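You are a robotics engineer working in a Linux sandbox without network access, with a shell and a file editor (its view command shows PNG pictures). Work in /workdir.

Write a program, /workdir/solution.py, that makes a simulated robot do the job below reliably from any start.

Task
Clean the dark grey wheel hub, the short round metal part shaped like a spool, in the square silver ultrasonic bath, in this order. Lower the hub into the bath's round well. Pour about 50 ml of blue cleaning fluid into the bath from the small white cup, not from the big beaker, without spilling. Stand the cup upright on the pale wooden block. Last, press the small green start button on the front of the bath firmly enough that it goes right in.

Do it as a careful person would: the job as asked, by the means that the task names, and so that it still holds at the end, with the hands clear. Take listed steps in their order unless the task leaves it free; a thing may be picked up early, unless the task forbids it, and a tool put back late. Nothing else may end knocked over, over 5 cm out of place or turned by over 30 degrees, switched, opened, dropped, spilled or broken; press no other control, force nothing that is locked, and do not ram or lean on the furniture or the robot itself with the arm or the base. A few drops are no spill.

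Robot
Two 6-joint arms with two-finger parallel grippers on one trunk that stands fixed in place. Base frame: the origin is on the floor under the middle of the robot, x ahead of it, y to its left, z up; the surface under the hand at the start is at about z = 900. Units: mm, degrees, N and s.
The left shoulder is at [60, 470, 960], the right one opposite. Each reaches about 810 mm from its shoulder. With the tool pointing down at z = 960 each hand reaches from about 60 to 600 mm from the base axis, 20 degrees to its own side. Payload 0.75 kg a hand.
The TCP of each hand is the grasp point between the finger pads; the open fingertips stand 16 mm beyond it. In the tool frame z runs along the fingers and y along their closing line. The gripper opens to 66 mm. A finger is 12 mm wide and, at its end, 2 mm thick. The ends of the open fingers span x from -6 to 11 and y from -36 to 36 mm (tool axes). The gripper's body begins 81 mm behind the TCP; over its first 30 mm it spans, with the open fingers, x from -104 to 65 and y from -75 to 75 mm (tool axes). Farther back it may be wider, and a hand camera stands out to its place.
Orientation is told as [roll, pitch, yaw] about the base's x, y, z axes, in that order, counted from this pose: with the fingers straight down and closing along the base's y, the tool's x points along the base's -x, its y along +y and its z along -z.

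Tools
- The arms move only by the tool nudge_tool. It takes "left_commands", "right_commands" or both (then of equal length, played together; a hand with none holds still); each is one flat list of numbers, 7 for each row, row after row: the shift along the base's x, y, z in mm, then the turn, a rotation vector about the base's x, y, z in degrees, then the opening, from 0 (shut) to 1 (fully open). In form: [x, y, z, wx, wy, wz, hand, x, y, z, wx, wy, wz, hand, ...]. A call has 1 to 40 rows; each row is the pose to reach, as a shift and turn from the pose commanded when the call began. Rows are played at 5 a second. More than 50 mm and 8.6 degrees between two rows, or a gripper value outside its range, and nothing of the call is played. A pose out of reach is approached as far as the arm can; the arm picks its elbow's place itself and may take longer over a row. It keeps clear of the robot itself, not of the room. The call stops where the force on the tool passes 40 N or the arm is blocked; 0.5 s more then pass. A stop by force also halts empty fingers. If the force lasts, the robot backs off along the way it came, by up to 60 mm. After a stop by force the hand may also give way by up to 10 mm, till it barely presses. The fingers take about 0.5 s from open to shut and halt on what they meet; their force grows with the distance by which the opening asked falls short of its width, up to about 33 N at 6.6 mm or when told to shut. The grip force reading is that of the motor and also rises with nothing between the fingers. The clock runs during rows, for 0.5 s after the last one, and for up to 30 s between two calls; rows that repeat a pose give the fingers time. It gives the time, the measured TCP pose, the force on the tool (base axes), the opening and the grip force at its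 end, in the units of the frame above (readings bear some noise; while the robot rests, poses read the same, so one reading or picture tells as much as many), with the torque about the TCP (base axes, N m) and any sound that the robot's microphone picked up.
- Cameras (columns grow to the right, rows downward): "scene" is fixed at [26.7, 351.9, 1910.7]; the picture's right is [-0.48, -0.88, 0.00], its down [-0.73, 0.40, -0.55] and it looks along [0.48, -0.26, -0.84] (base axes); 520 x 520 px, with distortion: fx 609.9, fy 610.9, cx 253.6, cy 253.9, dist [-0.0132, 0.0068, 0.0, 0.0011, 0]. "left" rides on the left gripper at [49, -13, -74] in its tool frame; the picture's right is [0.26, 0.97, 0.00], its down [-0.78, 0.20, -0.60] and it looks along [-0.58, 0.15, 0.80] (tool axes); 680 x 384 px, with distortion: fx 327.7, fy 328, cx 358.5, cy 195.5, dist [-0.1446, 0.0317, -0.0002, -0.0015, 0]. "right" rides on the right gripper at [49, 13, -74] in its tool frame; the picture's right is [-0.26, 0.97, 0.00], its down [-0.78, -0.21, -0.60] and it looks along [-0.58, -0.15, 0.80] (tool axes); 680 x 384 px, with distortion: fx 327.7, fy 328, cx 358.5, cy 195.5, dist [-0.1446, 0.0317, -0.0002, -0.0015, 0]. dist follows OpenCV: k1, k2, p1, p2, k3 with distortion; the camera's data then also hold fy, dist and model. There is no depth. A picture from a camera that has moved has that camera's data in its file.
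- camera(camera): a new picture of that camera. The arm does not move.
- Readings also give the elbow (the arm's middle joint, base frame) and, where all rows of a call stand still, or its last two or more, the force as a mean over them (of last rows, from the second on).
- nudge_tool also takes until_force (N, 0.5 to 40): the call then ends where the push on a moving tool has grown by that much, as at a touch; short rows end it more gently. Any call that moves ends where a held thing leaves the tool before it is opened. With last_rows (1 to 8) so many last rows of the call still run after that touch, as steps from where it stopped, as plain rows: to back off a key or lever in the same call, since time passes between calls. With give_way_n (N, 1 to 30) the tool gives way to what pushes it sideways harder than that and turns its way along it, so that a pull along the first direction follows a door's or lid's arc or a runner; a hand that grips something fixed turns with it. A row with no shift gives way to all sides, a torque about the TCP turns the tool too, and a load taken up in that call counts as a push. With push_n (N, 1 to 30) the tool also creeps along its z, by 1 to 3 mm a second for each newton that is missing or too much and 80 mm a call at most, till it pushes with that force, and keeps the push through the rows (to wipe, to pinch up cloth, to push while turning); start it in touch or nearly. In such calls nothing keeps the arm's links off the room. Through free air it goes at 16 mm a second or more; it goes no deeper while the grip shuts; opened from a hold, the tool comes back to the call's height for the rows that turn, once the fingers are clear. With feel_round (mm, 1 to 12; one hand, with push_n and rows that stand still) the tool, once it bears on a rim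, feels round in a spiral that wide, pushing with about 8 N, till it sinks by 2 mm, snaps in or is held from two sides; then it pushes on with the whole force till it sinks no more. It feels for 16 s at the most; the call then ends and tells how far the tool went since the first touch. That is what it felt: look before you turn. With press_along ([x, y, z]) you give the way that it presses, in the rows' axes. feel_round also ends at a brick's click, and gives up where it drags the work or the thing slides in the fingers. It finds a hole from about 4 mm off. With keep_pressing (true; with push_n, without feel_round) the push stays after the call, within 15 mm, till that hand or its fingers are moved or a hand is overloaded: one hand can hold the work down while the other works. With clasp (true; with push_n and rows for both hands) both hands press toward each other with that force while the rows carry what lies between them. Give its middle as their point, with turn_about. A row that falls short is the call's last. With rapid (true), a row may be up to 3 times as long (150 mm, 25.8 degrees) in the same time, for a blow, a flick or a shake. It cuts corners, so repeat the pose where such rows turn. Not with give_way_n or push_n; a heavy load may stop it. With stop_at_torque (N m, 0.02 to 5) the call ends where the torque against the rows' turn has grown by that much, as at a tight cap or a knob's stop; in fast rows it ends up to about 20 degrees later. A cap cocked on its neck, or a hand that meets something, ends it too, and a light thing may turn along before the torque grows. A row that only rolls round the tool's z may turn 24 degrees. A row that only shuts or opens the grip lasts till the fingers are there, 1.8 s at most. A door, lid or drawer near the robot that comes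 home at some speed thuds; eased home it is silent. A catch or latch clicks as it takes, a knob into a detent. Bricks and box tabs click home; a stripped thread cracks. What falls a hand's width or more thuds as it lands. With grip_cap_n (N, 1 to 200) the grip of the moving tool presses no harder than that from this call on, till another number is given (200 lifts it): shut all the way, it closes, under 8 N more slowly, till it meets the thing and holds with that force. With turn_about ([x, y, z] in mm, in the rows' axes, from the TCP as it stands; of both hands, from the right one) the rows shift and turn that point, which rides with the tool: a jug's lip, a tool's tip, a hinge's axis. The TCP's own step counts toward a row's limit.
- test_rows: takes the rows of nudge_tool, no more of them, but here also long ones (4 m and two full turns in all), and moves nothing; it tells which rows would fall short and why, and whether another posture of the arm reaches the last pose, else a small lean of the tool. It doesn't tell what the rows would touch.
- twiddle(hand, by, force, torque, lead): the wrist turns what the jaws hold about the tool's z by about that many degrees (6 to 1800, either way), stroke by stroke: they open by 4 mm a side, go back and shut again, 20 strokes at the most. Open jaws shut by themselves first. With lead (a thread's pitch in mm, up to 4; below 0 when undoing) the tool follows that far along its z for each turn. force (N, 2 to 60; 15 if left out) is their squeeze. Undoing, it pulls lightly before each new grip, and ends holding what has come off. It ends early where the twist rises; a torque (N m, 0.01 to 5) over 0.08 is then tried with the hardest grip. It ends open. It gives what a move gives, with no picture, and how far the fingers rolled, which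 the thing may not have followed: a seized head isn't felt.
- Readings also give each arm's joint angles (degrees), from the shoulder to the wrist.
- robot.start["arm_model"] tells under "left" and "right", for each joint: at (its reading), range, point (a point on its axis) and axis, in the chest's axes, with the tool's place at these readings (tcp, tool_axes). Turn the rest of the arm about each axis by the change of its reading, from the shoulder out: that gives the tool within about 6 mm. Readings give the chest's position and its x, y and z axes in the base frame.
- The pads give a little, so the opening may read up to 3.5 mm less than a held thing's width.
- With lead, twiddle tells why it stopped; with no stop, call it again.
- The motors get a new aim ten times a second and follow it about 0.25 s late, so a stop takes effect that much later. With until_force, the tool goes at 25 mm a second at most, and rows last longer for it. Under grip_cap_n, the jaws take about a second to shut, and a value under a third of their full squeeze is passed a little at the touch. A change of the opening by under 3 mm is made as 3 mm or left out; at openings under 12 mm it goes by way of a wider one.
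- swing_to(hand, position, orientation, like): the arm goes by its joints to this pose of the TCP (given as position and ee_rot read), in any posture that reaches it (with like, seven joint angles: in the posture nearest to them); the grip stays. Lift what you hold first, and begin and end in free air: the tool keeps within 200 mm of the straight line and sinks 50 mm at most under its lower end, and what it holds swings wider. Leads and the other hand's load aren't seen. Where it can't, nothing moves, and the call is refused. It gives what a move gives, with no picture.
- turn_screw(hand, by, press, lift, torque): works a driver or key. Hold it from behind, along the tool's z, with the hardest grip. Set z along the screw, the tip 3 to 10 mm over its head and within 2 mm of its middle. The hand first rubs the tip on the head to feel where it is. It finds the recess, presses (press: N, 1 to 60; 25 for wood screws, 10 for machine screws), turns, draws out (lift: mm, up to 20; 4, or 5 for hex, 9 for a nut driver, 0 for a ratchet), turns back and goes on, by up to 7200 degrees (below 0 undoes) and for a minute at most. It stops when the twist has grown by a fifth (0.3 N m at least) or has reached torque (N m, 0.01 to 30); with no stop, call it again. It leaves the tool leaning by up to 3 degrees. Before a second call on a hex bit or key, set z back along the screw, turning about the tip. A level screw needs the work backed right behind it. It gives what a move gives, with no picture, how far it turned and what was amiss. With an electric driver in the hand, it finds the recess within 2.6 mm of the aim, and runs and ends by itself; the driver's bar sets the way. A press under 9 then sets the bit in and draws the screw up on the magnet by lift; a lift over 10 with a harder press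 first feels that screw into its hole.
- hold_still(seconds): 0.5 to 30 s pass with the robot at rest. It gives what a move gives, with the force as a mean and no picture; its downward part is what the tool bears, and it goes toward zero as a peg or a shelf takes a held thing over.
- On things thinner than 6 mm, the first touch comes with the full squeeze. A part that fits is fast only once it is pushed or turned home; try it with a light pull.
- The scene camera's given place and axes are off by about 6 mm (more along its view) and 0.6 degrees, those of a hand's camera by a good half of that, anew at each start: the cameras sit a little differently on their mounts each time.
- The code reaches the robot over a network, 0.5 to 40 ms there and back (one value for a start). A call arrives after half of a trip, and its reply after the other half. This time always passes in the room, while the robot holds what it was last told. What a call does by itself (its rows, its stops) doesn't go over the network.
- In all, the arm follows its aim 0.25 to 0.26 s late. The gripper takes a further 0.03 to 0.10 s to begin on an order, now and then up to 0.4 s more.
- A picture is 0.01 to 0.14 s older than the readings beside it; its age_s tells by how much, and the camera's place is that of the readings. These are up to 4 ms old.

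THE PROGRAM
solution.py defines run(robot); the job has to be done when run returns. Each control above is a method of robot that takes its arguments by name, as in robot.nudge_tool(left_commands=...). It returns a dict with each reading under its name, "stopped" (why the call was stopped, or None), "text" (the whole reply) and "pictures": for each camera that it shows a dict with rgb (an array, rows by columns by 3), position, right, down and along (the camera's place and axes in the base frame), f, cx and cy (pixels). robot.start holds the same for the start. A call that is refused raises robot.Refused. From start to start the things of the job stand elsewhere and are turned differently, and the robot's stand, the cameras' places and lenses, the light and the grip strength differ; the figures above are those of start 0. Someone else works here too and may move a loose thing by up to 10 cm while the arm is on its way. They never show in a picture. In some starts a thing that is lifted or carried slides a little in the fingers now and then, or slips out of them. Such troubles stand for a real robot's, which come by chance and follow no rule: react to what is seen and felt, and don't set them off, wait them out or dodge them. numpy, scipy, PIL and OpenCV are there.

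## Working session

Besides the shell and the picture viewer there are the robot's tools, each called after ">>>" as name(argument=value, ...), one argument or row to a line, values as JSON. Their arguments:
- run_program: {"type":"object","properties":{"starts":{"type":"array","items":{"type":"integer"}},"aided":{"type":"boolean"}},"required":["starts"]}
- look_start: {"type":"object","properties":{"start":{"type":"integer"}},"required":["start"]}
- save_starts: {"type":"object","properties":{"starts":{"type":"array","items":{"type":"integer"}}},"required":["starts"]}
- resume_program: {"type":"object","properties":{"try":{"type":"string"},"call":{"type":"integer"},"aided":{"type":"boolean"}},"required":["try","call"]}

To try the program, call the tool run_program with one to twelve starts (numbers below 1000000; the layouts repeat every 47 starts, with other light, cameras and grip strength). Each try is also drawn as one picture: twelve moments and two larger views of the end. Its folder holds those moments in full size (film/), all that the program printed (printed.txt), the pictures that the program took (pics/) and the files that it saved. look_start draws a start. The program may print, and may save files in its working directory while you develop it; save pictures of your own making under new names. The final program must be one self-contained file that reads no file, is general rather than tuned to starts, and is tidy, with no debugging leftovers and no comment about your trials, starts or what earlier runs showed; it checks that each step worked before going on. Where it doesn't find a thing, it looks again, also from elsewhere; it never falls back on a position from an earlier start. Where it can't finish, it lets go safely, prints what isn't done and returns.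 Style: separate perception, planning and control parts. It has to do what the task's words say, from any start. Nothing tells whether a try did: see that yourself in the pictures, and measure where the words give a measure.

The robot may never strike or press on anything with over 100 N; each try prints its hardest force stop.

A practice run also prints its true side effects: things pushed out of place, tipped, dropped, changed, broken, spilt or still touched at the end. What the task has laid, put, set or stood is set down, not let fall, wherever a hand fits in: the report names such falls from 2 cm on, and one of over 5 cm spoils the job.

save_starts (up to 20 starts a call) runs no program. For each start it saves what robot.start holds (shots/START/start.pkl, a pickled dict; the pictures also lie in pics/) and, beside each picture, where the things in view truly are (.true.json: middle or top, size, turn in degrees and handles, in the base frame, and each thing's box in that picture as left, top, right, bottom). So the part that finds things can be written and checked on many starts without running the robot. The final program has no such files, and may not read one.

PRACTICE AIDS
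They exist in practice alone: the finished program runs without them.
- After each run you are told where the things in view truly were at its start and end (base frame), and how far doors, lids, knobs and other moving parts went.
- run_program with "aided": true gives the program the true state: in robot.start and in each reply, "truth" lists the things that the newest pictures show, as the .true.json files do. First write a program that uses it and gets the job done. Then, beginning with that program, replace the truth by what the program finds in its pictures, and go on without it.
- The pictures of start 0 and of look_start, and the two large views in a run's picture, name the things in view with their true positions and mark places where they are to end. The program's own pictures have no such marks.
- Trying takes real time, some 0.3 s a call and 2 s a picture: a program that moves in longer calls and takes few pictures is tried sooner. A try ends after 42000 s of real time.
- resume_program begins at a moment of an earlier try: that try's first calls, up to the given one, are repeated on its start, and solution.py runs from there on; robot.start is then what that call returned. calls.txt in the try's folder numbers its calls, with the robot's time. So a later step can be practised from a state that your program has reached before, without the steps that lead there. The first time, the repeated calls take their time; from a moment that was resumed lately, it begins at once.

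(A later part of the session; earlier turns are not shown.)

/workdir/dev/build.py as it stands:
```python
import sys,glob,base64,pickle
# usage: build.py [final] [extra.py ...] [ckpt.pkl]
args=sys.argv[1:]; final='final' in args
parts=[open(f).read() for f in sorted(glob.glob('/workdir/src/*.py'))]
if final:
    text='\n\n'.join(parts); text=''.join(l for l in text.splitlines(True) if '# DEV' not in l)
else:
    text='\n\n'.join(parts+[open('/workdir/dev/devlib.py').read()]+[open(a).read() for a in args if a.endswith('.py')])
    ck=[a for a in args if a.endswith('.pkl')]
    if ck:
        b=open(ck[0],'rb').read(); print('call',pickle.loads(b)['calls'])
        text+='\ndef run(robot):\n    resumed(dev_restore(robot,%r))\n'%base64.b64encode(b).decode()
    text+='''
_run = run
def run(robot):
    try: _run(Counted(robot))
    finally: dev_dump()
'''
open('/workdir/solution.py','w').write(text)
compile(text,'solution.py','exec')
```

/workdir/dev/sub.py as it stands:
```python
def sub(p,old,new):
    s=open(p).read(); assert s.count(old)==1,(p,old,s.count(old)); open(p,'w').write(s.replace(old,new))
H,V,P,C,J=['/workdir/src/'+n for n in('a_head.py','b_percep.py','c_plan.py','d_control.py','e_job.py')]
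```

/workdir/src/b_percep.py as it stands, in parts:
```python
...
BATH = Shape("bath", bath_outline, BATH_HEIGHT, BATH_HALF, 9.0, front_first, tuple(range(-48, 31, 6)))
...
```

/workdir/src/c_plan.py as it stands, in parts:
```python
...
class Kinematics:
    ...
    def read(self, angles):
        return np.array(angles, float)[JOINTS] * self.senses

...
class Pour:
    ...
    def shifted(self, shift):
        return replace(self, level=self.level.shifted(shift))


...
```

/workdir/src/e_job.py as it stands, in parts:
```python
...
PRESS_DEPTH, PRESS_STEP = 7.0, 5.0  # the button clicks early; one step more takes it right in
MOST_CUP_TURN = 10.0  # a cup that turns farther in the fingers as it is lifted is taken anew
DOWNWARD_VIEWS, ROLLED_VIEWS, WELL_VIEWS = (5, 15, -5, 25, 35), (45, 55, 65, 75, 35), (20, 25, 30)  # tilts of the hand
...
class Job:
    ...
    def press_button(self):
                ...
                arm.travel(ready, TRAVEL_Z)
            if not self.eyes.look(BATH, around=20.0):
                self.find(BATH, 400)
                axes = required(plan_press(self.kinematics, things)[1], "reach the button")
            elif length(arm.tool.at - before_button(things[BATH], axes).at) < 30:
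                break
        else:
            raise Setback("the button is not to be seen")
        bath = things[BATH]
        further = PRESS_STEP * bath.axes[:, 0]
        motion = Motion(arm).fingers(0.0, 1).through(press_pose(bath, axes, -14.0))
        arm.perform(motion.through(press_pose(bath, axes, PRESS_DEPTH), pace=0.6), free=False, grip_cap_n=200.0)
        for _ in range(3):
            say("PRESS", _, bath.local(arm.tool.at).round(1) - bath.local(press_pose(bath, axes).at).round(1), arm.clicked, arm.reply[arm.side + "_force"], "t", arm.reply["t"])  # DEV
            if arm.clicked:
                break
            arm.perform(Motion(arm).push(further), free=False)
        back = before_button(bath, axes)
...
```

```bash
cd /workdir; cat > /tmp/e.py <<'EOF'
exec(open('/workdir/dev/sub.py').read())
sub(J,'''        bath = things[BATH]
        further =''','''        bath = things[BATH].shifted(PRESS_TRAIL * np.array([0.0, self.kinematics.flank, 1.0]))
        further =''')
sub(J,'''MOST_CUP_TURN = 10.0''','''PRESS_TRAIL = 2.5  # the soft arm lands about so much inward of and below its aim as it reaches out
MOST_CUP_TURN = 10.0''')
EOF
python3 /tmp/e.py; python3 dev/build.py; cat dev/dbg.py | head -40
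```

```text
import sys,json,pickle,time,glob
sys.path.insert(0,'/workdir/dev')
from mont import mont
exec(''.join(open(f).read() for f in sorted(glob.glob('/workdir/src/*.py'))))
np.set_printoptions(linewidth=200,suppress=True)
N={'hub':'wheel hub with a proud bearing','cup':'degreaser cup','beaker':'beaker of cleaning fluid','block':'pine offcut','bath':'ultrasonic bath'}
SH={s.name:s for s in (HUB,CUP,BEAKER,BLOCK,BATH)}
def draw(v,outline_of,pose,size=380,crop=True,gamma=1,im=None):
    o=outline_of(pose.local(v.pose.at)); px,n=trace(v,pose,o); off,st=nearest_edges(v,px,n,o[:,6].astype(int),2); ok=(abs(off)<1)&(st>FAINT_EDGE); sh=v.shows(px)
    if im is None: im=(255*(v.rgb[...,::-1]/255)**gamma).astype('uint8')
    if crop and sh.any():
        c=(px[sh].max(0)+px[sh].min(0))/2; h=(px[sh].max(0)-px[sh].min(0)).max()*.65; s=size/2/h; M=np.array([[s,0,size/2-s*c[0]],[0,s,size/2-s*c[1]]])
        im=cv2.warpAffine(im,M,(size,size),flags=cv2.INTER_CUBIC); px=px@M[:,:2].T+M[:,2]
    im=im.copy()
    for p,k,s in zip(px,ok,sh): cv2.circle(im,(int(p[0]*16),int(p[1]*16)),20,(255,128,0) if not s else (0,255,0) if k else (0,0,255),-1,cv2.LINE_AA,4)
    return im
def layout(i):
    s0=pickle.load(open(f'/workdir/shots/{i}/start.pkl','rb'))
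    T={t['name']:t for c in('scene','left') for t in json.load(open(f'/workdir/shots/{i}/pics/000_{c}.true.json'))['things']}
    return s0,{sh:standing(*T[N[sh.name]]['centre'][:2],900,T[N[sh.name]]['yaw']+(90 if sh is BATH else 0)) for sh in (HUB,CUP,BEAKER,BLOCK,BATH)}
def rundir(run): return run if '/' in str(run) else sorted(glob.glob('/workdir/runs/%03d_start%s'%(int(str(run).split('.')[0]),str(run).split('.')[1] if '.' in str(run) else '*')))[0]
def load(run): return pickle.load(open(rundir(run)+'/log.pkl','rb'))
def pics(run): return [e for e in load(run) if e['kind']=='pic']
def view_of(e):
    p=dict(e['pic']); p['rgb']=cv2.imdecode(p['rgb'],1); v=View(p); v.pose=Pose(*e['pose'])
    if e['camera']!='scene': hide_fingers(v,Pose(*e['tool']),e['width'])
    return v
def sheet(ims,cols,out='/workdir/viz/a.png',scale=1):
    h=max(i.shape[0] for i in ims); w=max(i.shape[1] for i in ims); rows=-(-len(ims)//cols); S=np.zeros((rows*h,cols*w,3),np.uint8)
    for k,i in enumerate(ims): S[k//cols*h:k//cols*h+i.shape[0],k%cols*w:k%cols*w+i.shape[1]]=i
    cv2.imwrite(out,cv2.resize(S,None,fx=scale,fy=scale,interpolation=cv2.INTER_AREA) if scale!=1 else S)
```

>>> run_program(
  starts=[941,32,952,955,958,961,964,967,970,973,976,979],
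  aided=true,
)

```text
start 941: the program ran to its end; ended at 125 s after 92 calls; force stops 0; side effects: none; picture: runs/038_start941/film.png
truly, at the start (base frame, mm): wheel hub with a proud bearing middle [276.0, 215.0, 922.0], turned 82.0 degrees; ultrasonic bath middle [581.0, 247.0, 970.0], turned -91.0 degrees; degreaser cup middle [373.0, 142.0, 935.0], turned -171.0 degrees; pine offcut middle [477.0, -117.0, 917.0], turned 79.0 degrees; ultrasonic bath start button middle [474.0, 183.0, 935.0], slid to -0.0 (shut 0.0, open 4.0); beaker of cleaning fluid middle [418.0, 380.0, 965.0], turned 90.0 degrees; tarnished brass strip middle [279.0, -465.0, 906.0], turned 90.0 degrees; red charger lead middle [401.0, 565.0, 908.0]; red charger clip middle [438.0, 610.0, 946.0], turned 90.0 degrees; oily rag middle [320.0, 294.0, 902.0], its own corners [[375.0, 267.0, 901.0], [373.0, 267.0, 903.0], [265.0, 269.0, 903.0], [266.0, 269.0, 901.0]], 72% lying open; hub bearing middle [276.0, 215.0, 950.0], slid to 0.0 (shut 0.0, open 9.0); black charger clip middle [438.0, 690.0, 946.0], turned 90.0 degrees; rusty steel bar middle [338.0, -250.0, 906.0], turned -90.0 degrees; greasy sprocket middle [310.0, -700.0, 901.0], turned 90.0 degrees; car charger dial middle [597.0, 608.0, 975.0], turned to 0.0 degrees (shut 0.0, open 140.0); black charger lead middle [401.0, 735.0, 908.0]
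truly, at the end (base frame, mm): wheel hub with a proud bearing middle [568.0, 212.0, 996.0], turned 74.0 degrees; ultrasonic bath middle [582.0, 247.0, 970.0], turned -90.0 degrees; degreaser cup middle [478.0, -102.0, 969.0], turned 173.0 degrees; pine offcut middle [477.0, -117.0, 917.0], turned 79.0 degrees; ultrasonic bath start button middle [476.0, 182.0, 935.0], slid to -0.0 (shut 0.0, open 4.0); hub bearing middle [568.0, 212.0, 1024.0], slid to 0.0 (shut 0.0, open 9.0); oily rag middle [320.0, 294.0, 902.0], its own corners [[375.0, 267.0, 901.0], [373.0, 267.0, 903.0], [265.0, 269.0, 903.0], [266.0, 269.0, 901.0]], 72% lying open; beaker of cleaning fluid middle [418.0, 380.0, 965.0], turned 90.0 degrees; tarnished brass strip middle [279.0, -465.0, 906.0], turned 90.0 degrees; rusty steel bar middle [338.0, -250.0, 906.0], turned -90.0 degrees; bench polisher switch middle [565.0, -250.0, 934.0], turned to -14.0 degrees (shut -14.0, open 14.0); wire wheel and mop middle [638.0, -250.0, 1030.0], turned to 0.0 degrees (shut 0.0, open 360.0); ultrasonic bath cord middle [777.0, 199.0, 940.0]; red charger lead middle [401.0, 565.0, 908.0]; ultrasonic bath plug middle [837.0, 150.0, 1080.0], turned -90.0 degrees; greasy sprocket middle [310.0, -700.0, 901.0], turned 90.0 degrees
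truly, parts that move: ultrasonic bath start button slides from 0 (shut) to 4 (open) mm: -0 at the start, -0 to 4 on the way, -0 at the end; hub bearing slides from 0 (shut) to 9 (open) mm: 0 at the start, 0 to 0 on the way, 0 at the end; car charger dial turns from 0 (shut) to 140 (open) degrees: 0 at the start, 0 to 0 on the way, 0 at the end; bench polisher switch turns from -14 (shut) to 14 (open) degrees: -14 at the start, -14 to -14 on the way, -14 at the end; wire wheel and mop turns from 0 (shut) to 360 (open) degrees: 0 at the start, 0 to 0 on the way, 0 at the end; earth strips drawer slides from 0 (shut) to 115 (open) mm: 0 at the start, 0 to 0 on the way, 0 at the end; bell strips drawer slides from 0 (shut) to 115 (open) mm: 0 at the start, 0 to 0 on the way, 0 at the end; earth relays drawer slides from 0 (shut) to 115 (open) mm: 0 at the start, 0 to 0 on the way, 0 at the end
  closed on 31.3
  closed on 29.1
POUR t 99.2 V 74.5 last 70.4
LEFT 22.5 poured 52.0 t 109.2
PRESS 0 [ 2.1 -2.5 -4. ] True [-18.7, 13.5, 1.1] t 122.8
DONE t 124.7

start 32: the program ran to its end; ended at 151 s after 100 calls; force stops 0; side effects: none; picture: runs/038_start32/film.png
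truly, at the start (base frame, mm): wheel hub with a proud bearing middle [293.0, 183.0, 922.0], turned -33.0 degrees; ultrasonic bath middle [644.0, 125.0, 970.0], turned -104.0 degrees; degreaser cup middle [401.0, 86.0, 935.0], turned 46.0 degrees; pine offcut middle [329.0, -65.0, 917.0], turned -140.0 degrees; ultrasonic bath start button middle [525.0, 86.0, 935.0], slid to -0.0 (shut 0.0, open 4.0); beaker of cleaning fluid middle [418.0, 380.0, 965.0], turned 90.0 degrees; tarnished brass strip middle [279.0, -465.0, 906.0], turned 90.0 degrees; red charger lead middle [401.0, 565.0, 908.0]; red charger clip middle [438.0, 610.0, 946.0], turned 90.0 degrees; oily rag middle [320.0, 294.0, 902.0], its own corners [[375.0, 267.0, 901.0], [373.0, 267.0, 903.0], [265.0, 269.0, 903.0], [266.0, 269.0, 901.0]], 72% lying open; black charger clip middle [438.0, 690.0, 946.0], turned 90.0 degrees; rusty steel bar middle [338.0, -250.0, 906.0], turned -90.0 degrees; greasy sprocket middle [310.0, -700.0, 901.0], turned 90.0 degrees; hub bearing middle [293.0, 183.0, 950.0], slid to 0.0 (shut 0.0, open 9.0); car charger dial middle [597.0, 608.0, 975.0], turned to 0.0 degrees (shut 0.0, open 140.0); black charger lead middle [401.0, 735.0, 908.0]
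truly, at the end (base frame, mm): wheel hub with a proud bearing middle [658.0, 156.0, 996.0], turned 13.0 degrees; ultrasonic bath middle [646.0, 124.0, 970.0], turned -103.0 degrees; degreaser cup middle [330.0, -68.0, 969.0], turned 40.0 degrees; pine offcut middle [329.0, -65.0, 917.0], turned -140.0 degrees; ultrasonic bath start button middle [528.0, 84.0, 935.0], slid to -0.0 (shut 0.0, open 4.0); hub bearing middle [658.0, 156.0, 1024.0], slid to 0.0 (shut 0.0, open 9.0); oily rag middle [320.0, 294.0, 902.0], its own corners [[375.0, 267.0, 901.0], [373.0, 267.0, 903.0], [265.0, 269.0, 903.0], [266.0, 269.0, 901.0]], 72% lying open; beaker of cleaning fluid middle [418.0, 380.0, 965.0], turned 90.0 degrees; rusty steel bar middle [338.0, -250.0, 906.0], turned -90.0 degrees; tarnished brass strip middle [279.0, -465.0, 906.0], turned 90.0 degrees; ultrasonic bath cord middle [813.0, 119.0, 943.0]; ultrasonic bath plug middle [837.0, 150.0, 1080.0], turned -90.0 degrees; bench polisher switch middle [565.0, -250.0, 934.0], turned to -14.0 degrees (shut -14.0, open 14.0); wire wheel and mop middle [638.0, -250.0, 1030.0], turned to 0.0 degrees (shut 0.0, open 360.0); speaker strip middle [763.0, 109.0, 1315.0], turned -97.0 degrees; speaker strips drawer middle [767.0, 98.0, 1323.0], slid to 0.0 (shut 0.0, open 115.0)
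truly, parts that move: ultrasonic bath start button slides from 0 (shut) to 4 (open) mm: -0 at the start, -0 to 4 on the way, -0 at the end; hub bearing slides from 0 (shut) to 9 (open) mm: 0 at the start, 0 to 0 on the way, 0 at the end; car charger dial turns from 0 (shut) to 140 (open) degrees: 0 at the start, 0 to 0 on the way, 0 at the end; bench polisher switch turns from -14 (shut) to 14 (open) degrees: -14 at the start, -14 to -14 on the way, -14 at the end; wire wheel and mop turns from 0 (shut) to 360 (open) degrees: 0 at the start, 0 to 0 on the way, 0 at the end; earth strips drawer slides from 0 (shut) to 115 (open) mm: 0 at the start, 0 to 0 on the way, 0 at the end; bell strips drawer slides from 0 (shut) to 115 (open) mm: 0 at the start, 0 to 0 on the way, 0 at the end; speaker strips drawer slides from 0 (shut) to 115 (open) mm: 0 at the start, 0 to 0 on the way, 0 at the end
  closed on 34.6
  closed on 31.5
  closed on 31.2
POUR t 129.5 V 86.9 last 65.8
LEFT 37.3 poured 49.6 t 137.9
PRESS 0 [ 2.4 -1.2 -4.9] True [-17.5, 12.3, 3.4] t 148.5
DONE t 150.5

start 952: the program ran to its end; ended at 178 s after 110 calls; force stops 0; side effects: none; picture: runs/038_start952/film.png
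truly, at the start (base frame, mm): wheel hub with a proud bearing middle [322.0, 116.0, 922.0], turned 141.0 degrees; ultrasonic bath middle [692.0, 261.0, 970.0], turned -104.0 degrees; degreaser cup middle [514.0, 61.0, 935.0], turned 87.0 degrees; pine offcut middle [293.0, -73.0, 917.0], turned -26.0 degrees; ultrasonic bath start button middle [573.0, 222.0, 935.0], slid to -0.0 (shut 0.0, open 4.0); beaker of cleaning fluid middle [418.0, 380.0, 965.0], turned 90.0 degrees; tarnished brass strip middle [279.0, -465.0, 906.0], turned 90.0 degrees; red charger lead middle [401.0, 565.0, 908.0]; red charger clip middle [438.0, 610.0, 946.0], turned 90.0 degrees; oily rag middle [320.0, 294.0, 902.0], its own corners [[375.0, 267.0, 901.0], [373.0, 267.0, 903.0], [265.0, 269.0, 903.0], [266.0, 269.0, 901.0]], 72% lying open; black charger clip middle [438.0, 690.0, 946.0], turned 90.0 degrees; rusty steel bar middle [338.0, -250.0, 906.0], turned -90.0 degrees; greasy sprocket middle [310.0, -700.0, 901.0], turned 90.0 degrees; car charger dial middle [597.0, 608.0, 975.0], turned to 0.0 degrees (shut 0.0, open 140.0); black charger lead middle [401.0, 735.0, 908.0]; bench polisher switch middle [565.0, -250.0, 934.0], turned to -14.0 degrees (shut -14.0, open 14.0)
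truly, at the end (base frame, mm): wheel hub with a proud bearing middle [688.0, 296.0, 996.0], turned -160.0 degrees; ultrasonic bath middle [696.0, 260.0, 970.0], turned -102.0 degrees; degreaser cup middle [291.0, -71.0, 969.0], turned 57.0 degrees; pine offcut middle [293.0, -73.0, 917.0], turned -26.0 degrees; ultrasonic bath start button middle [578.0, 219.0, 935.0], slid to -0.0 (shut 0.0, open 4.0); hub bearing middle [688.0, 296.0, 1024.0], slid to 0.0 (shut 0.0, open 9.0); beaker of cleaning fluid middle [418.0, 380.0, 965.0], turned 90.0 degrees; oily rag middle [320.0, 294.0, 902.0], its own corners [[375.0, 267.0, 901.0], [373.0, 267.0, 903.0], [265.0, 269.0, 903.0], [266.0, 269.0, 901.0]], 72% lying open; rusty steel bar middle [338.0, -250.0, 906.0], turned -90.0 degrees; tarnished brass strip middle [279.0, -465.0, 906.0], turned 90.0 degrees; ultrasonic bath plug middle [837.0, 150.0, 1080.0], turned -90.0 degrees; ultrasonic bath cord middle [829.0, 181.0, 949.0]; earth strip middle [760.0, 226.0, 1315.0], turned -95.0 degrees; earth strips drawer middle [767.0, 213.0, 1323.0], slid to 0.0 (shut 0.0, open 115.0); red charger lead middle [401.0, 565.0, 908.0]; bell strip middle [759.0, 342.0, 1315.0], turned -91.0 degrees
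truly, parts that move: ultrasonic bath start button slides from 0 (shut) to 4 (open) mm: -0 at the start, -0 to 4 on the way, -0 at the end; car charger dial turns from 0 (shut) to 140 (open) degrees: 0 at the start, 0 to 0 on the way, 0 at the end; bench polisher switch turns from -14 (shut) to 14 (open) degrees: -14 at the start, -14 to -14 on the way, -14 at the end; wire wheel and mop turns from 0 (shut) to 360 (open) degrees: 0 at the start, 0 to 0 on the way, 0 at the end; bell strips drawer slides from 0 (shut) to 115 (open) mm: 0 at the start, 0 to 0 on the way, 0 at the end; hub bearing slides from 0 (shut) to 9 (open) mm: 0 at the start, 0 to 0 on the way, 0 at the end; earth strips drawer slides from 0 (shut) to 115 (open) mm: 0 at the start, 0 to 0 on the way, 0 at the end; trailer strips drawer slides from 0 (shut) to 115 (open) mm: 0 at the start, 0 to 0 on the way, 0 at the end
  closed on 29.1
SETBACK 39.9 stopped in row 1 (left hand): the held thing left the tool; the commanded pose is now the measured one
  closed on 29.1
POUR t 149.1 V 81.9 last 67.6
LEFT 31.5 poured 50.4 t 156.5
PRESS 0 [ 4.4  0.9 -4.6] True [-21.7, 11.1, 0.7] t 175.7
DONE t 177.6

start 955: the program ran to its end; ended at 136 s after 91 calls; force stops 0; side effects: none; picture: runs/038_start955/film.png
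truly, at the start (base frame, mm): wheel hub with a proud bearing middle [260.0, 208.0, 922.0], turned 31.0 degrees; ultrasonic bath middle [719.0, 267.0, 970.0], turned -99.0 degrees; degreaser cup middle [455.0, 167.0, 935.0], turned 66.0 degrees; pine offcut middle [441.0, 36.0, 917.0], turned -3.0 degrees; ultrasonic bath start button middle [604.0, 220.0, 935.0], slid to -0.0 (shut 0.0, open 4.0); beaker of cleaning fluid middle [418.0, 480.0, 965.0], turned 90.0 degrees; oily rag middle [320.0, 394.0, 902.0], its own corners [[375.0, 367.0, 901.0], [373.0, 367.0, 903.0], [265.0, 369.0, 903.0], [266.0, 369.0, 901.0]], 72% lying open; tarnished brass strip middle [279.0, -365.0, 906.0], turned 90.0 degrees; greasy sprocket middle [310.0, -600.0, 901.0], turned 90.0 degrees; red charger lead middle [401.0, 665.0, 908.0]; hub bearing middle [260.0, 208.0, 950.0], slid to 0.0 (shut 0.0, open 9.0); red charger clip middle [438.0, 710.0, 946.0], turned 90.0 degrees; drill chuck middle [518.0, -750.0, 1243.0], turned to 0.0 degrees (shut 0.0, open 360.0); drill quill middle [518.0, -750.0, 1319.0], slid to -0.0 (shut 0.0, open 60.0); rusty steel bar middle [338.0, -150.0, 906.0], turned -90.0 degrees; car charger dial middle [597.0, 708.0, 975.0], turned to 0.0 degrees (shut 0.0, open 140.0)
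truly, at the end (base frame, mm): wheel hub with a proud bearing middle [710.0, 301.0, 996.0], turned 65.0 degrees; ultrasonic bath middle [720.0, 267.0, 970.0], turned -99.0 degrees; degreaser cup middle [443.0, 34.0, 969.0], turned 64.0 degrees; pine offcut middle [441.0, 37.0, 917.0], turned -2.0 degrees; ultrasonic bath start button middle [605.0, 219.0, 935.0], slid to -0.0 (shut 0.0, open 4.0); hub bearing middle [710.0, 301.0, 1024.0], slid to 0.0 (shut 0.0, open 9.0); tarnished brass strip middle [279.0, -365.0, 906.0], turned 90.0 degrees; ultrasonic bath plug middle [837.0, 250.0, 1080.0], turned -90.0 degrees; beaker of cleaning fluid middle [418.0, 480.0, 965.0], turned 90.0 degrees; oily rag middle [320.0, 394.0, 902.0], its own corners [[375.0, 367.0, 901.0], [373.0, 367.0, 903.0], [265.0, 369.0, 903.0], [266.0, 369.0, 901.0]], 72% lying open; greasy sprocket middle [310.0, -600.0, 901.0], turned 90.0 degrees; rusty steel bar middle [338.0, -150.0, 906.0], turned -90.0 degrees; speaker strips drawer middle [767.0, 198.0, 1323.0], slid to 0.0 (shut 0.0, open 115.0); earth strips drawer middle [767.0, 313.0, 1323.0], slid to 0.0 (shut 0.0, open 115.0); wire wheel and mop middle [638.0, -150.0, 1030.0], turned to 0.0 degrees (shut 0.0, open 360.0); bench polisher switch middle [565.0, -150.0, 934.0], turned to -14.0 degrees (shut -14.0, open 14.0)
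truly, parts that move: ultrasonic bath start button slides from 0 (shut) to 4 (open) mm: -0 at the start, -0 to 3.8 on the way, -0 at the end; hub bearing slides from 0 (shut) to 9 (open) mm: 0 at the start, 0 to 0 on the way, 0 at the end; drill chuck turns from 0 (shut) to 360 (open) degrees: 0 at the start, 0 to 0 on the way, 0 at the end; drill quill slides from 0 (shut) to 60 (open) mm: -0 at the start, -0 to -0 on the way, -0 at the end; car charger dial turns from 0 (shut) to 140 (open) degrees: 0 at the start, 0 to 0 on the way, 0 at the end; earth strips drawer slides from 0 (shut) to 115 (open) mm: 0 at the start, 0 to 0 on the way, 0 at the end; speaker strips drawer slides from 0 (shut) to 115 (open) mm: 0 at the start, 0 to 0 on the way, 0 at the end; bell strips drawer slides from 0 (shut) to 115 (open) mm: 0 at the start, 0 to 0 on the way, 0 at the end
  closed on 31.4
  closed on 29.0
POUR t 114.2 V 86.9 last 65.8
LEFT 39.9 poured 47.1 t 122.1
PRESS 0 [ 3.6 -1.7  0.1] True [-18.4, 8.4, 0.3] t 134.3
DONE t 136.3

start 958: the program ran to its end; ended at 128 s after 96 calls; force stops 0; side effects: none; picture: runs/038_start958/film.png
truly, at the start (base frame, mm): wheel hub with a proud bearing middle [301.0, 226.0, 922.0], turned 96.0 degrees; ultrasonic bath middle [634.0, 307.0, 970.0], turned -96.0 degrees; degreaser cup middle [400.0, 132.0, 935.0], turned 147.0 degrees; pine offcut middle [316.0, -22.0, 917.0], turned 175.0 degrees; ultrasonic bath start button middle [521.0, 254.0, 935.0], slid to -0.0 (shut 0.0, open 4.0); beaker of cleaning fluid middle [418.0, 430.0, 965.0], turned 90.0 degrees; tarnished brass strip middle [279.0, -415.0, 906.0], turned 90.0 degrees; oily rag middle [320.0, 344.0, 902.0], its own corners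 [[375.0, 317.0, 901.0], [373.0, 317.0, 903.0], [265.0, 319.0, 903.0], [266.0, 319.0, 901.0]], 72% lying open; red charger lead middle [401.0, 615.0, 908.0]; greasy sprocket middle [310.0, -650.0, 901.0], turned 90.0 degrees; hub bearing middle [301.0, 226.0, 950.0], slid to 0.0 (shut 0.0, open 9.0); black charger clip middle [438.0, 740.0, 946.0], turned 90.0 degrees; rusty steel bar middle [338.0, -200.0, 906.0], turned -90.0 degrees; car charger dial middle [597.0, 658.0, 975.0], turned to 0.0 degrees (shut 0.0, open 140.0); drill chuck middle [518.0, -800.0, 1243.0], turned to 0.0 degrees (shut 0.0, open 360.0); black charger lead middle [401.0, 785.0, 908.0]
truly, at the end (base frame, mm): wheel hub with a proud bearing middle [625.0, 266.0, 996.0], turned 128.0 degrees; ultrasonic bath middle [637.0, 307.0, 970.0], turned -95.0 degrees; degreaser cup middle [316.0, -23.0, 969.0], turned 121.0 degrees; pine offcut middle [316.0, -22.0, 917.0], turned 175.0 degrees; ultrasonic bath start button middle [525.0, 252.0, 935.0], slid to -0.0 (shut 0.0, open 4.0); hub bearing middle [625.0, 266.0, 1024.0], slid to 0.0 (shut 0.0, open 9.0); beaker of cleaning fluid middle [418.0, 430.0, 965.0], turned 90.0 degrees; oily rag middle [320.0, 344.0, 902.0], its own corners [[375.0, 317.0, 901.0], [373.0, 317.0, 903.0], [265.0, 319.0, 903.0], [266.0, 319.0, 901.0]], 72% lying open; tarnished brass strip middle [279.0, -415.0, 906.0], turned 90.0 degrees; rusty steel bar middle [338.0, -200.0, 906.0], turned -90.0 degrees; ultrasonic bath cord middle [810.0, 246.0, 938.0]; ultrasonic bath plug middle [837.0, 200.0, 1080.0], turned -90.0 degrees; bench polisher switch middle [565.0, -200.0, 934.0], turned to -14.0 degrees (shut -14.0, open 14.0); red charger lead middle [401.0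, 615.0, 908.0]; wire wheel and mop middle [638.0, -200.0, 1030.0], turned to 0.0 degrees (shut 0.0, open 360.0); earth strip middle [760.0, 276.0, 1315.0], turned -95.0 degrees
truly, parts that move: ultrasonic bath start button slides from 0 (shut) to 4 (open) mm: -0 at the start, -0 to 4 on the way, -0 at the end; hub bearing slides from 0 (shut) to 9 (open) mm: 0 at the start, 0 to 0 on the way, 0 at the end; car charger dial turns from 0 (shut) to 140 (open) degrees: 0 at the start, 0 to 0 on the way, 0 at the end; drill chuck turns from 0 (shut) to 360 (open) degrees: 0 at the start, 0 to 0 on the way, 0 at the end; bench polisher switch turns from -14 (shut) to 14 (open) degrees: -14 at the start, -14 to -14 on the way, -14 at the end; bell strips drawer slides from 0 (shut) to 115 (open) mm: 0 at the start, 0 to 0 on the way, 0 at the end; earth strips drawer slides from 0 (shut) to 115 (open) mm: 0 at the start, 0 to 0 on the way, 0 at the end; wire wheel and mop turns from 0 (shut) to 360 (open) degrees: 0 at the start, 0 to 0 on the way, 0 at the end
  closed on 31.3
  closed on 30.3
  closed on 29.1
POUR t 105.9 V 97.2 last 62.4
LEFT 46.1 poured 51.2 t 113.5
PRESS 0 [ 2.5 -3.3 -5.9] True [-21.5, 9.9, 1.2] t 125.9
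DONE t 127.9

start 961: the program ran to its end; ended at 133 s after 96 calls; force stops 0; side effects: none; picture: runs/038_start961/film.png
truly, at the start (base frame, mm): wheel hub with a proud bearing middle [326.0, 185.0, 922.0], turned 30.0 degrees; ultrasonic bath middle [652.0, 144.0, 970.0], turned -89.0 degrees; degreaser cup middle [477.0, 145.0, 935.0], turned -167.0 degrees; pine offcut middle [367.0, -75.0, 917.0], turned -171.0 degrees; ultrasonic bath start button middle [547.0, 77.0, 935.0], slid to -0.0 (shut 0.0, open 4.0); tarnished brass strip middle [329.0, -465.0, 906.0], turned 90.0 degrees; beaker of cleaning fluid middle [468.0, 380.0, 965.0], turned 90.0 degrees; red charger lead middle [451.0, 565.0, 908.0]; red charger clip middle [488.0, 610.0, 946.0], turned 90.0 degrees; oily rag middle [370.0, 294.0, 902.0], its own corners [[425.0, 267.0, 901.0], [423.0, 267.0, 903.0], [315.0, 269.0, 903.0], [316.0, 269.0, 901.0]], 72% lying open; rusty steel bar middle [388.0, -250.0, 906.0], turned -90.0 degrees; greasy sprocket middle [360.0, -700.0, 901.0], turned 90.0 degrees; hub bearing middle [326.0, 185.0, 950.0], slid to 0.0 (shut 0.0, open 9.0); black charger lead middle [451.0, 735.0, 908.0]; car charger dial middle [647.0, 608.0, 975.0], turned to 0.0 degrees (shut 0.0, open 140.0); bench polisher switch middle [615.0, -250.0, 934.0], turned to -14.0 degrees (shut -14.0, open 14.0)
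truly, at the end (base frame, mm): wheel hub with a proud bearing middle [624.0, 116.0, 996.0], turned 35.0 degrees; ultrasonic bath middle [652.0, 144.0, 970.0], turned -89.0 degrees; degreaser cup middle [368.0, -78.0, 969.0], turned 171.0 degrees; pine offcut middle [367.0, -75.0, 917.0], turned -171.0 degrees; ultrasonic bath start button middle [547.0, 77.0, 935.0], slid to -0.0 (shut 0.0, open 4.0); hub bearing middle [624.0, 116.0, 1024.0], slid to 0.0 (shut 0.0, open 9.0); tarnished brass strip middle [329.0, -465.0, 906.0], turned 90.0 degrees; rusty steel bar middle [388.0, -250.0, 906.0], turned -90.0 degrees; oily rag middle [370.0, 294.0, 902.0], its own corners [[425.0, 267.0, 901.0], [423.0, 267.0, 903.0], [315.0, 269.0, 903.0], [316.0, 269.0, 901.0]], 72% lying open; beaker of cleaning fluid middle [468.0, 380.0, 965.0], turned 90.0 degrees; bench polisher switch middle [615.0, -250.0, 934.0], turned to -14.0 degrees (shut -14.0, open 14.0); ultrasonic bath cord middle [839.0, 147.0, 939.0]; wire wheel and mop middle [688.0, -250.0, 1030.0], turned to 0.0 degrees (shut 0.0, open 360.0); ultrasonic bath plug middle [887.0, 150.0, 1080.0], turned -90.0 degrees; speaker strip middle [813.0, 109.0, 1315.0], turned -97.0 degrees; greasy sprocket middle [360.0, -700.0, 901.0], turned 90.0 degrees
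truly, parts that move: ultrasonic bath start button slides from 0 (shut) to 4 (open) mm: -0 at the start, -0 to 3.8 on the way, -0 at the end; hub bearing slides from 0 (shut) to 9 (open) mm: 0 at the start, 0 to 0 on the way, 0 at the end; car charger dial turns from 0 (shut) to 140 (open) degrees: 0 at the start, 0 to 0 on the way, 0 at the end; bench polisher switch turns from -14 (shut) to 14 (open) degrees: -14 at the start, -14 to -14 on the way, -14 at the end; earth strips drawer slides from 0 (shut) to 115 (open) mm: 0 at the start, 0 to 0 on the way, 0 at the end; speaker strips drawer slides from 0 (shut) to 115 (open) mm: 0 at the start, 0 to 0 on the way, 0 at the end; speaker relays drawer slides from 0 (shut) to 115 (open) mm: 0 at the start, 0 to 0 on the way, 0 at the end; wire wheel and mop turns from 0 (shut) to 360 (open) degrees: 0 at the start, 0 to 0 on the way, 0 at the end
  closed on 30.7
  closed on 29.3
POUR t 112.3 V 88.0 last 65.4
LEFT 38.7 poured 49.4 t 119.5
PRESS 0 [ 1.4 -6.1 -1.5] True [-15.7, 14.5, 1.7] t 130.6
DONE t 132.5

start 964: the program ran to its end; ended at 134 s after 89 calls; force stops 0; side effects: none; picture: runs/038_start964/film.png
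truly, at the start (base frame, mm): wheel hub with a proud bearing middle [286.0, 90.0, 922.0], turned 144.0 degrees; ultrasonic bath middle [674.0, 178.0, 970.0], turned -84.0 degrees; degreaser cup middle [468.0, 121.0, 935.0], turned -147.0 degrees; pine offcut middle [260.0, -116.0, 917.0], turned 94.0 degrees; ultrasonic bath start button middle [575.0, 102.0, 935.0], slid to -0.0 (shut 0.0, open 4.0); beaker of cleaning fluid middle [418.0, 380.0, 965.0], turned 90.0 degrees; tarnished brass strip middle [279.0, -465.0, 906.0], turned 90.0 degrees; red charger lead middle [401.0, 565.0, 908.0]; red charger clip middle [438.0, 610.0, 946.0], turned 90.0 degrees; oily rag middle [320.0, 294.0, 902.0], its own corners [[375.0, 267.0, 901.0], [373.0, 267.0, 903.0], [265.0, 269.0, 903.0], [266.0, 269.0, 901.0]], 72% lying open; black charger clip middle [438.0, 690.0, 946.0], turned 90.0 degrees; rusty steel bar middle [338.0, -250.0, 906.0], turned -90.0 degrees; greasy sprocket middle [310.0, -700.0, 901.0], turned 90.0 degrees; car charger dial middle [597.0, 608.0, 975.0], turned to 0.0 degrees (shut 0.0, open 140.0); black charger lead middle [401.0, 735.0, 908.0]; bench polisher switch middle [565.0, -250.0, 934.0], turned to -14.0 degrees (shut -14.0, open 14.0)
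truly, at the end (base frame, mm): wheel hub with a proud bearing middle [643.0, 173.0, 996.0], turned 174.0 degrees; ultrasonic bath middle [674.0, 178.0, 970.0], turned -84.0 degrees; degreaser cup middle [258.0, -116.0, 969.0], turned -177.0 degrees; pine offcut middle [260.0, -116.0, 917.0], turned 94.0 degrees; ultrasonic bath start button middle [575.0, 102.0, 935.0], slid to -0.0 (shut 0.0, open 4.0); hub bearing middle [643.0, 173.0, 1024.0], slid to 0.0 (shut 0.0, open 9.0); rusty steel bar middle [338.0, -250.0, 906.0], turned -90.0 degrees; beaker of cleaning fluid middle [418.0, 380.0, 965.0], turned 90.0 degrees; oily rag middle [320.0, 294.0, 902.0], its own corners [[375.0, 267.0, 901.0], [373.0, 267.0, 903.0], [265.0, 269.0, 903.0], [266.0, 269.0, 901.0]], 72% lying open; ultrasonic bath plug middle [837.0, 150.0, 1080.0], turned -90.0 degrees; ultrasonic bath cord middle [824.0, 174.0, 938.0]; speaker strip middle [763.0, 109.0, 1315.0], turned -97.0 degrees; bench polisher switch middle [565.0, -250.0, 934.0], turned to -14.0 degrees (shut -14.0, open 14.0); wire wheel and mop middle [638.0, -250.0, 1030.0], turned to 0.0 degrees (shut 0.0, open 360.0); speaker strips drawer middle [767.0, 98.0, 1323.0], slid to 0.0 (shut 0.0, open 115.0); earth strip middle [760.0, 226.0, 1315.0], turned -95.0 degrees
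truly, parts that move: ultrasonic bath start button slides from 0 (shut) to 4 (open) mm: -0 at the start, -0 to 3.3 on the way, -0 at the end; car charger dial turns from 0 (shut) to 140 (open) degrees: 0 at the start, 0 to 0 on the way, 0 at the end; bench polisher switch turns from -14 (shut) to 14 (open) degrees: -14 at the start, -14 to -14 on the way, -14 at the end; wire wheel and mop turns from 0 (shut) to 360 (open) degrees: 0 at the start, 0 to 0 on the way, 0 at the end; hub bearing slides from 0 (shut) to 9 (open) mm: 0 at the start, 0 to 0 on the way, 0 at the end; earth strips drawer slides from 0 (shut) to 115 (open) mm: 0 at the start, 0 to 0 on the way, 0 at the end; bell strips drawer slides from 0 (shut) to 115 (open) mm: 0 at the start, 0 to 0 on the way, 0 at the end; speaker strips drawer slides from 0 (shut) to 115 (open) mm: 0 at the start, 0 to 0 on the way, 0 at the end
  closed on 29.1
POUR t 111.3 V 84.0 last 66.8
LEFT 32.6 poured 51.4 t 120.9
PRESS 0 [ 0.7 -5.3 -2.8] True [-18.5, 14.0, 1.5] t 132.2
DONE t 134.2

start 967: the program ran to its end; ended at 168 s after 115 calls; force stops 0; side effects: none; picture: runs/038_start967/film.png
truly, at the start (base frame, mm): wheel hub with a proud bearing middle [306.0, 112.0, 922.0], turned 161.0 degrees; ultrasonic bath middle [688.0, 165.0, 970.0], turned -92.0 degrees; degreaser cup middle [503.0, 204.0, 935.0], turned 32.0 degrees; pine offcut middle [330.0, -53.0, 917.0], turned -58.0 degrees; ultrasonic bath start button middle [580.0, 103.0, 935.0], slid to -0.0 (shut 0.0, open 4.0); tarnished brass strip middle [329.0, -465.0, 906.0], turned 90.0 degrees; beaker of cleaning fluid middle [468.0, 380.0, 965.0], turned 90.0 degrees; red charger lead middle [451.0, 565.0, 908.0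]; red charger clip middle [488.0, 610.0, 946.0], turned 90.0 degrees; oily rag middle [370.0, 294.0, 902.0], its own corners [[425.0, 267.0, 901.0], [423.0, 267.0, 903.0], [315.0, 269.0, 903.0], [316.0, 269.0, 901.0]], 72% lying open; greasy sprocket middle [360.0, -700.0, 901.0], turned 90.0 degrees; rusty steel bar middle [388.0, -250.0, 906.0], turned -90.0 degrees; black charger clip middle [488.0, 690.0, 946.0], turned 90.0 degrees; black charger lead middle [451.0, 735.0, 908.0]; hub bearing middle [306.0, 112.0, 950.0], slid to 0.0 (shut 0.0, open 9.0); car charger dial middle [647.0, 608.0, 975.0], turned to 0.0 degrees (shut 0.0, open 140.0)
truly, at the end (base frame, mm): wheel hub with a proud bearing middle [680.0, 152.0, 996.0], turned -167.0 degrees; ultrasonic bath middle [717.0, 163.0, 970.0], turned -90.0 degrees; degreaser cup middle [332.0, -55.0, 969.0], turned -8.0 degrees; pine offcut middle [330.0, -53.0, 917.0], turned -58.0 degrees; ultrasonic bath start button middle [611.0, 99.0, 935.0], slid to -0.0 (shut 0.0, open 4.0); hub bearing middle [680.0, 152.0, 1024.0], slid to 0.0 (shut 0.0, open 9.0); oily rag middle [370.0, 294.0, 902.0], its own corners [[425.0, 267.0, 901.0], [423.0, 267.0, 903.0], [315.0, 269.0, 903.0], [316.0, 269.0, 901.0]], 72% lying open; beaker of cleaning fluid middle [468.0, 380.0, 965.0], turned 90.0 degrees; tarnished brass strip middle [329.0, -465.0, 906.0], turned 90.0 degrees; rusty steel bar middle [388.0, -250.0, 906.0], turned -90.0 degrees; ultrasonic bath plug middle [887.0, 150.0, 1080.0], turned -90.0 degrees; ultrasonic bath cord middle [874.0, 154.0, 939.0]; bench polisher switch middle [615.0, -250.0, 934.0], turned to -14.0 degrees (shut -14.0, open 14.0); wire wheel and mop middle [688.0, -250.0, 1030.0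], turned to 0.0 degrees (shut 0.0, open 360.0); speaker strip middle [813.0, 109.0, 1315.0], turned -97.0 degrees; speaker strips drawer middle [817.0, 98.0, 1323.0], slid to 0.0 (shut 0.0, open 115.0)
truly, parts that move: ultrasonic bath start button slides from 0 (shut) to 4 (open) mm: -0 at the start, -0 to 4 on the way, -0 at the end; hub bearing slides from 0 (shut) to 9 (open) mm: 0 at the start, 0 to 0 on the way, 0 at the end; car charger dial turns from 0 (shut) to 140 (open) degrees: 0 at the start, 0 to 0 on the way, 0 at the end; bench polisher switch turns from -14 (shut) to 14 (open) degrees: -14 at the start, -14 to -14 on the way, -14 at the end; earth strips drawer slides from 0 (shut) to 115 (open) mm: 0 at the start, 0 to 0 on the way, 0 at the end; bell strips drawer slides from 0 (shut) to 115 (open) mm: 0 at the start, 0 to 0 on the way, 0 at the end; speaker strips drawer slides from 0 (shut) to 115 (open) mm: 0 at the start, 0 to 0 on the way, 0 at the end; wire wheel and mop turns from 0 (shut) to 360 (open) degrees: 0 at the start, 0 to 0 on the way, 0 at the end
SETBACK 33.5 the hub is no longer where it was
  closed on 31.0
  closed on 29.3
POUR t 143.6 V 81.0 last 67.9
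LEFT 33.4 poured 47.6 t 153.5
PRESS 0 [ 3.  -4.7 -1.3] True [-21.4, 15.1, 0.5] t 165.8
DONE t 167.8

start 970: the program ran to its end; ended at 197 s after 145 calls; force stops 0; side effects: none; picture: runs/038_start970/film.png
truly, at the start (base frame, mm): wheel hub with a proud bearing middle [345.0, 171.0, 922.0], turned -84.0 degrees; ultrasonic bath middle [698.0, 168.0, 970.0], turned -102.0 degrees; degreaser cup middle [352.0, 262.0, 935.0], turned 179.0 degrees; pine offcut middle [438.0, 1.0, 917.0], turned -80.0 degrees; ultrasonic bath start button middle [580.0, 127.0, 935.0], slid to -0.0 (shut 0.0, open 4.0); tarnished brass strip middle [329.0, -415.0, 906.0], turned 90.0 degrees; beaker of cleaning fluid middle [468.0, 430.0, 965.0], turned 90.0 degrees; oily rag middle [370.0, 344.0, 902.0], its own corners [[425.0, 317.0, 901.0], [423.0, 317.0, 903.0], [315.0, 319.0, 903.0], [316.0, 319.0, 901.0]], 72% lying open; greasy sprocket middle [360.0, -650.0, 901.0], turned 90.0 degrees; red charger lead middle [451.0, 615.0, 908.0]; red charger clip middle [488.0, 660.0, 946.0], turned 90.0 degrees; hub bearing middle [345.0, 171.0, 950.0], slid to 0.0 (shut 0.0, open 9.0); rusty steel bar middle [388.0, -200.0, 906.0], turned -90.0 degrees; black charger lead middle [451.0, 785.0, 908.0]; drill chuck middle [568.0, -800.0, 1243.0], turned to 0.0 degrees (shut 0.0, open 360.0); car charger dial middle [647.0, 658.0, 975.0], turned to 0.0 degrees (shut 0.0, open 140.0)
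truly, at the end (base frame, mm): wheel hub with a proud bearing middle [693.0, 195.0, 996.0], turned 26.0 degrees; ultrasonic bath middle [702.0, 167.0, 970.0], turned -101.0 degrees; degreaser cup middle [441.0, 3.0, 969.0], turned 161.0 degrees; pine offcut middle [438.0, 1.0, 917.0], turned -80.0 degrees; ultrasonic bath start button middle [585.0, 123.0, 935.0], slid to -0.0 (shut 0.0, open 4.0); hub bearing middle [693.0, 195.0, 1024.0], slid to 0.0 (shut 0.0, open 9.0); tarnished brass strip middle [329.0, -415.0, 906.0], turned 90.0 degrees; oily rag middle [370.0, 344.0, 902.0], its own corners [[425.0, 317.0, 901.0], [423.0, 317.0, 903.0], [315.0, 319.0, 903.0], [316.0, 319.0, 901.0]], 72% lying open; beaker of cleaning fluid middle [468.0, 430.0, 965.0], turned 90.0 degrees; rusty steel bar middle [388.0, -200.0, 906.0], turned -90.0 degrees; ultrasonic bath cord middle [865.0, 168.0, 943.0]; ultrasonic bath plug middle [887.0, 200.0, 1080.0], turned -90.0 degrees; bench polisher switch middle [615.0, -200.0, 934.0], turned to -14.0 degrees (shut -14.0, open 14.0); wire wheel and mop middle [688.0, -200.0, 1030.0], turned to 0.0 degrees (shut 0.0, open 360.0); greasy sprocket middle [360.0, -650.0, 901.0], turned 90.0 degrees; speaker strips drawer middle [817.0, 148.0, 1323.0], slid to 0.0 (shut 0.0, open 115.0)
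truly, parts that move: ultrasonic bath start button slides from 0 (shut) to 4 (open) mm: -0 at the start, -0 to 4 on the way, -0 at the end; hub bearing slides from 0 (shut) to 9 (open) mm: 0 at the start, 0 to 0 on the way, 0 at the end; drill chuck turns from 0 (shut) to 360 (open) degrees: 0 at the start, 0 to 0 on the way, 0 at the end; car charger dial turns from 0 (shut) to 140 (open) degrees: 0 at the start, 0 to 0 on the way, 0 at the end; earth strips drawer slides from 0 (shut) to 115 (open) mm: 0 at the start, 0 to 0 on the way, 0 at the end; speaker strips drawer slides from 0 (shut) to 115 (open) mm: 0 at the start, 0 to 0 on the way, 0 at the end; speaker relays drawer slides from 0 (shut) to 115 (open) mm: 0 at the start, 0 to 0 on the way, 0 at the end; lamp strips drawer slides from 0 (shut) to 115 (open) mm: 0 at the start, 0 to 0 on the way, 0 at the end
  closed on 34.8
  closed on 31.6
  closed on 31.2
POUR t 176.1 V 79.5 last 68.5
LEFT 34.5 poured 45.0 t 184.1
PRESS 0 [ 4.  -3.2 -5.7] True [-21.3, 15.1, 0.4] t 195.2
DONE t 197.1

start 973: the program ran to its end; ended at 199 s after 115 calls; force stops 0; side effects: hub shell was dropped, not set down; picture: runs/038_start973/film.png
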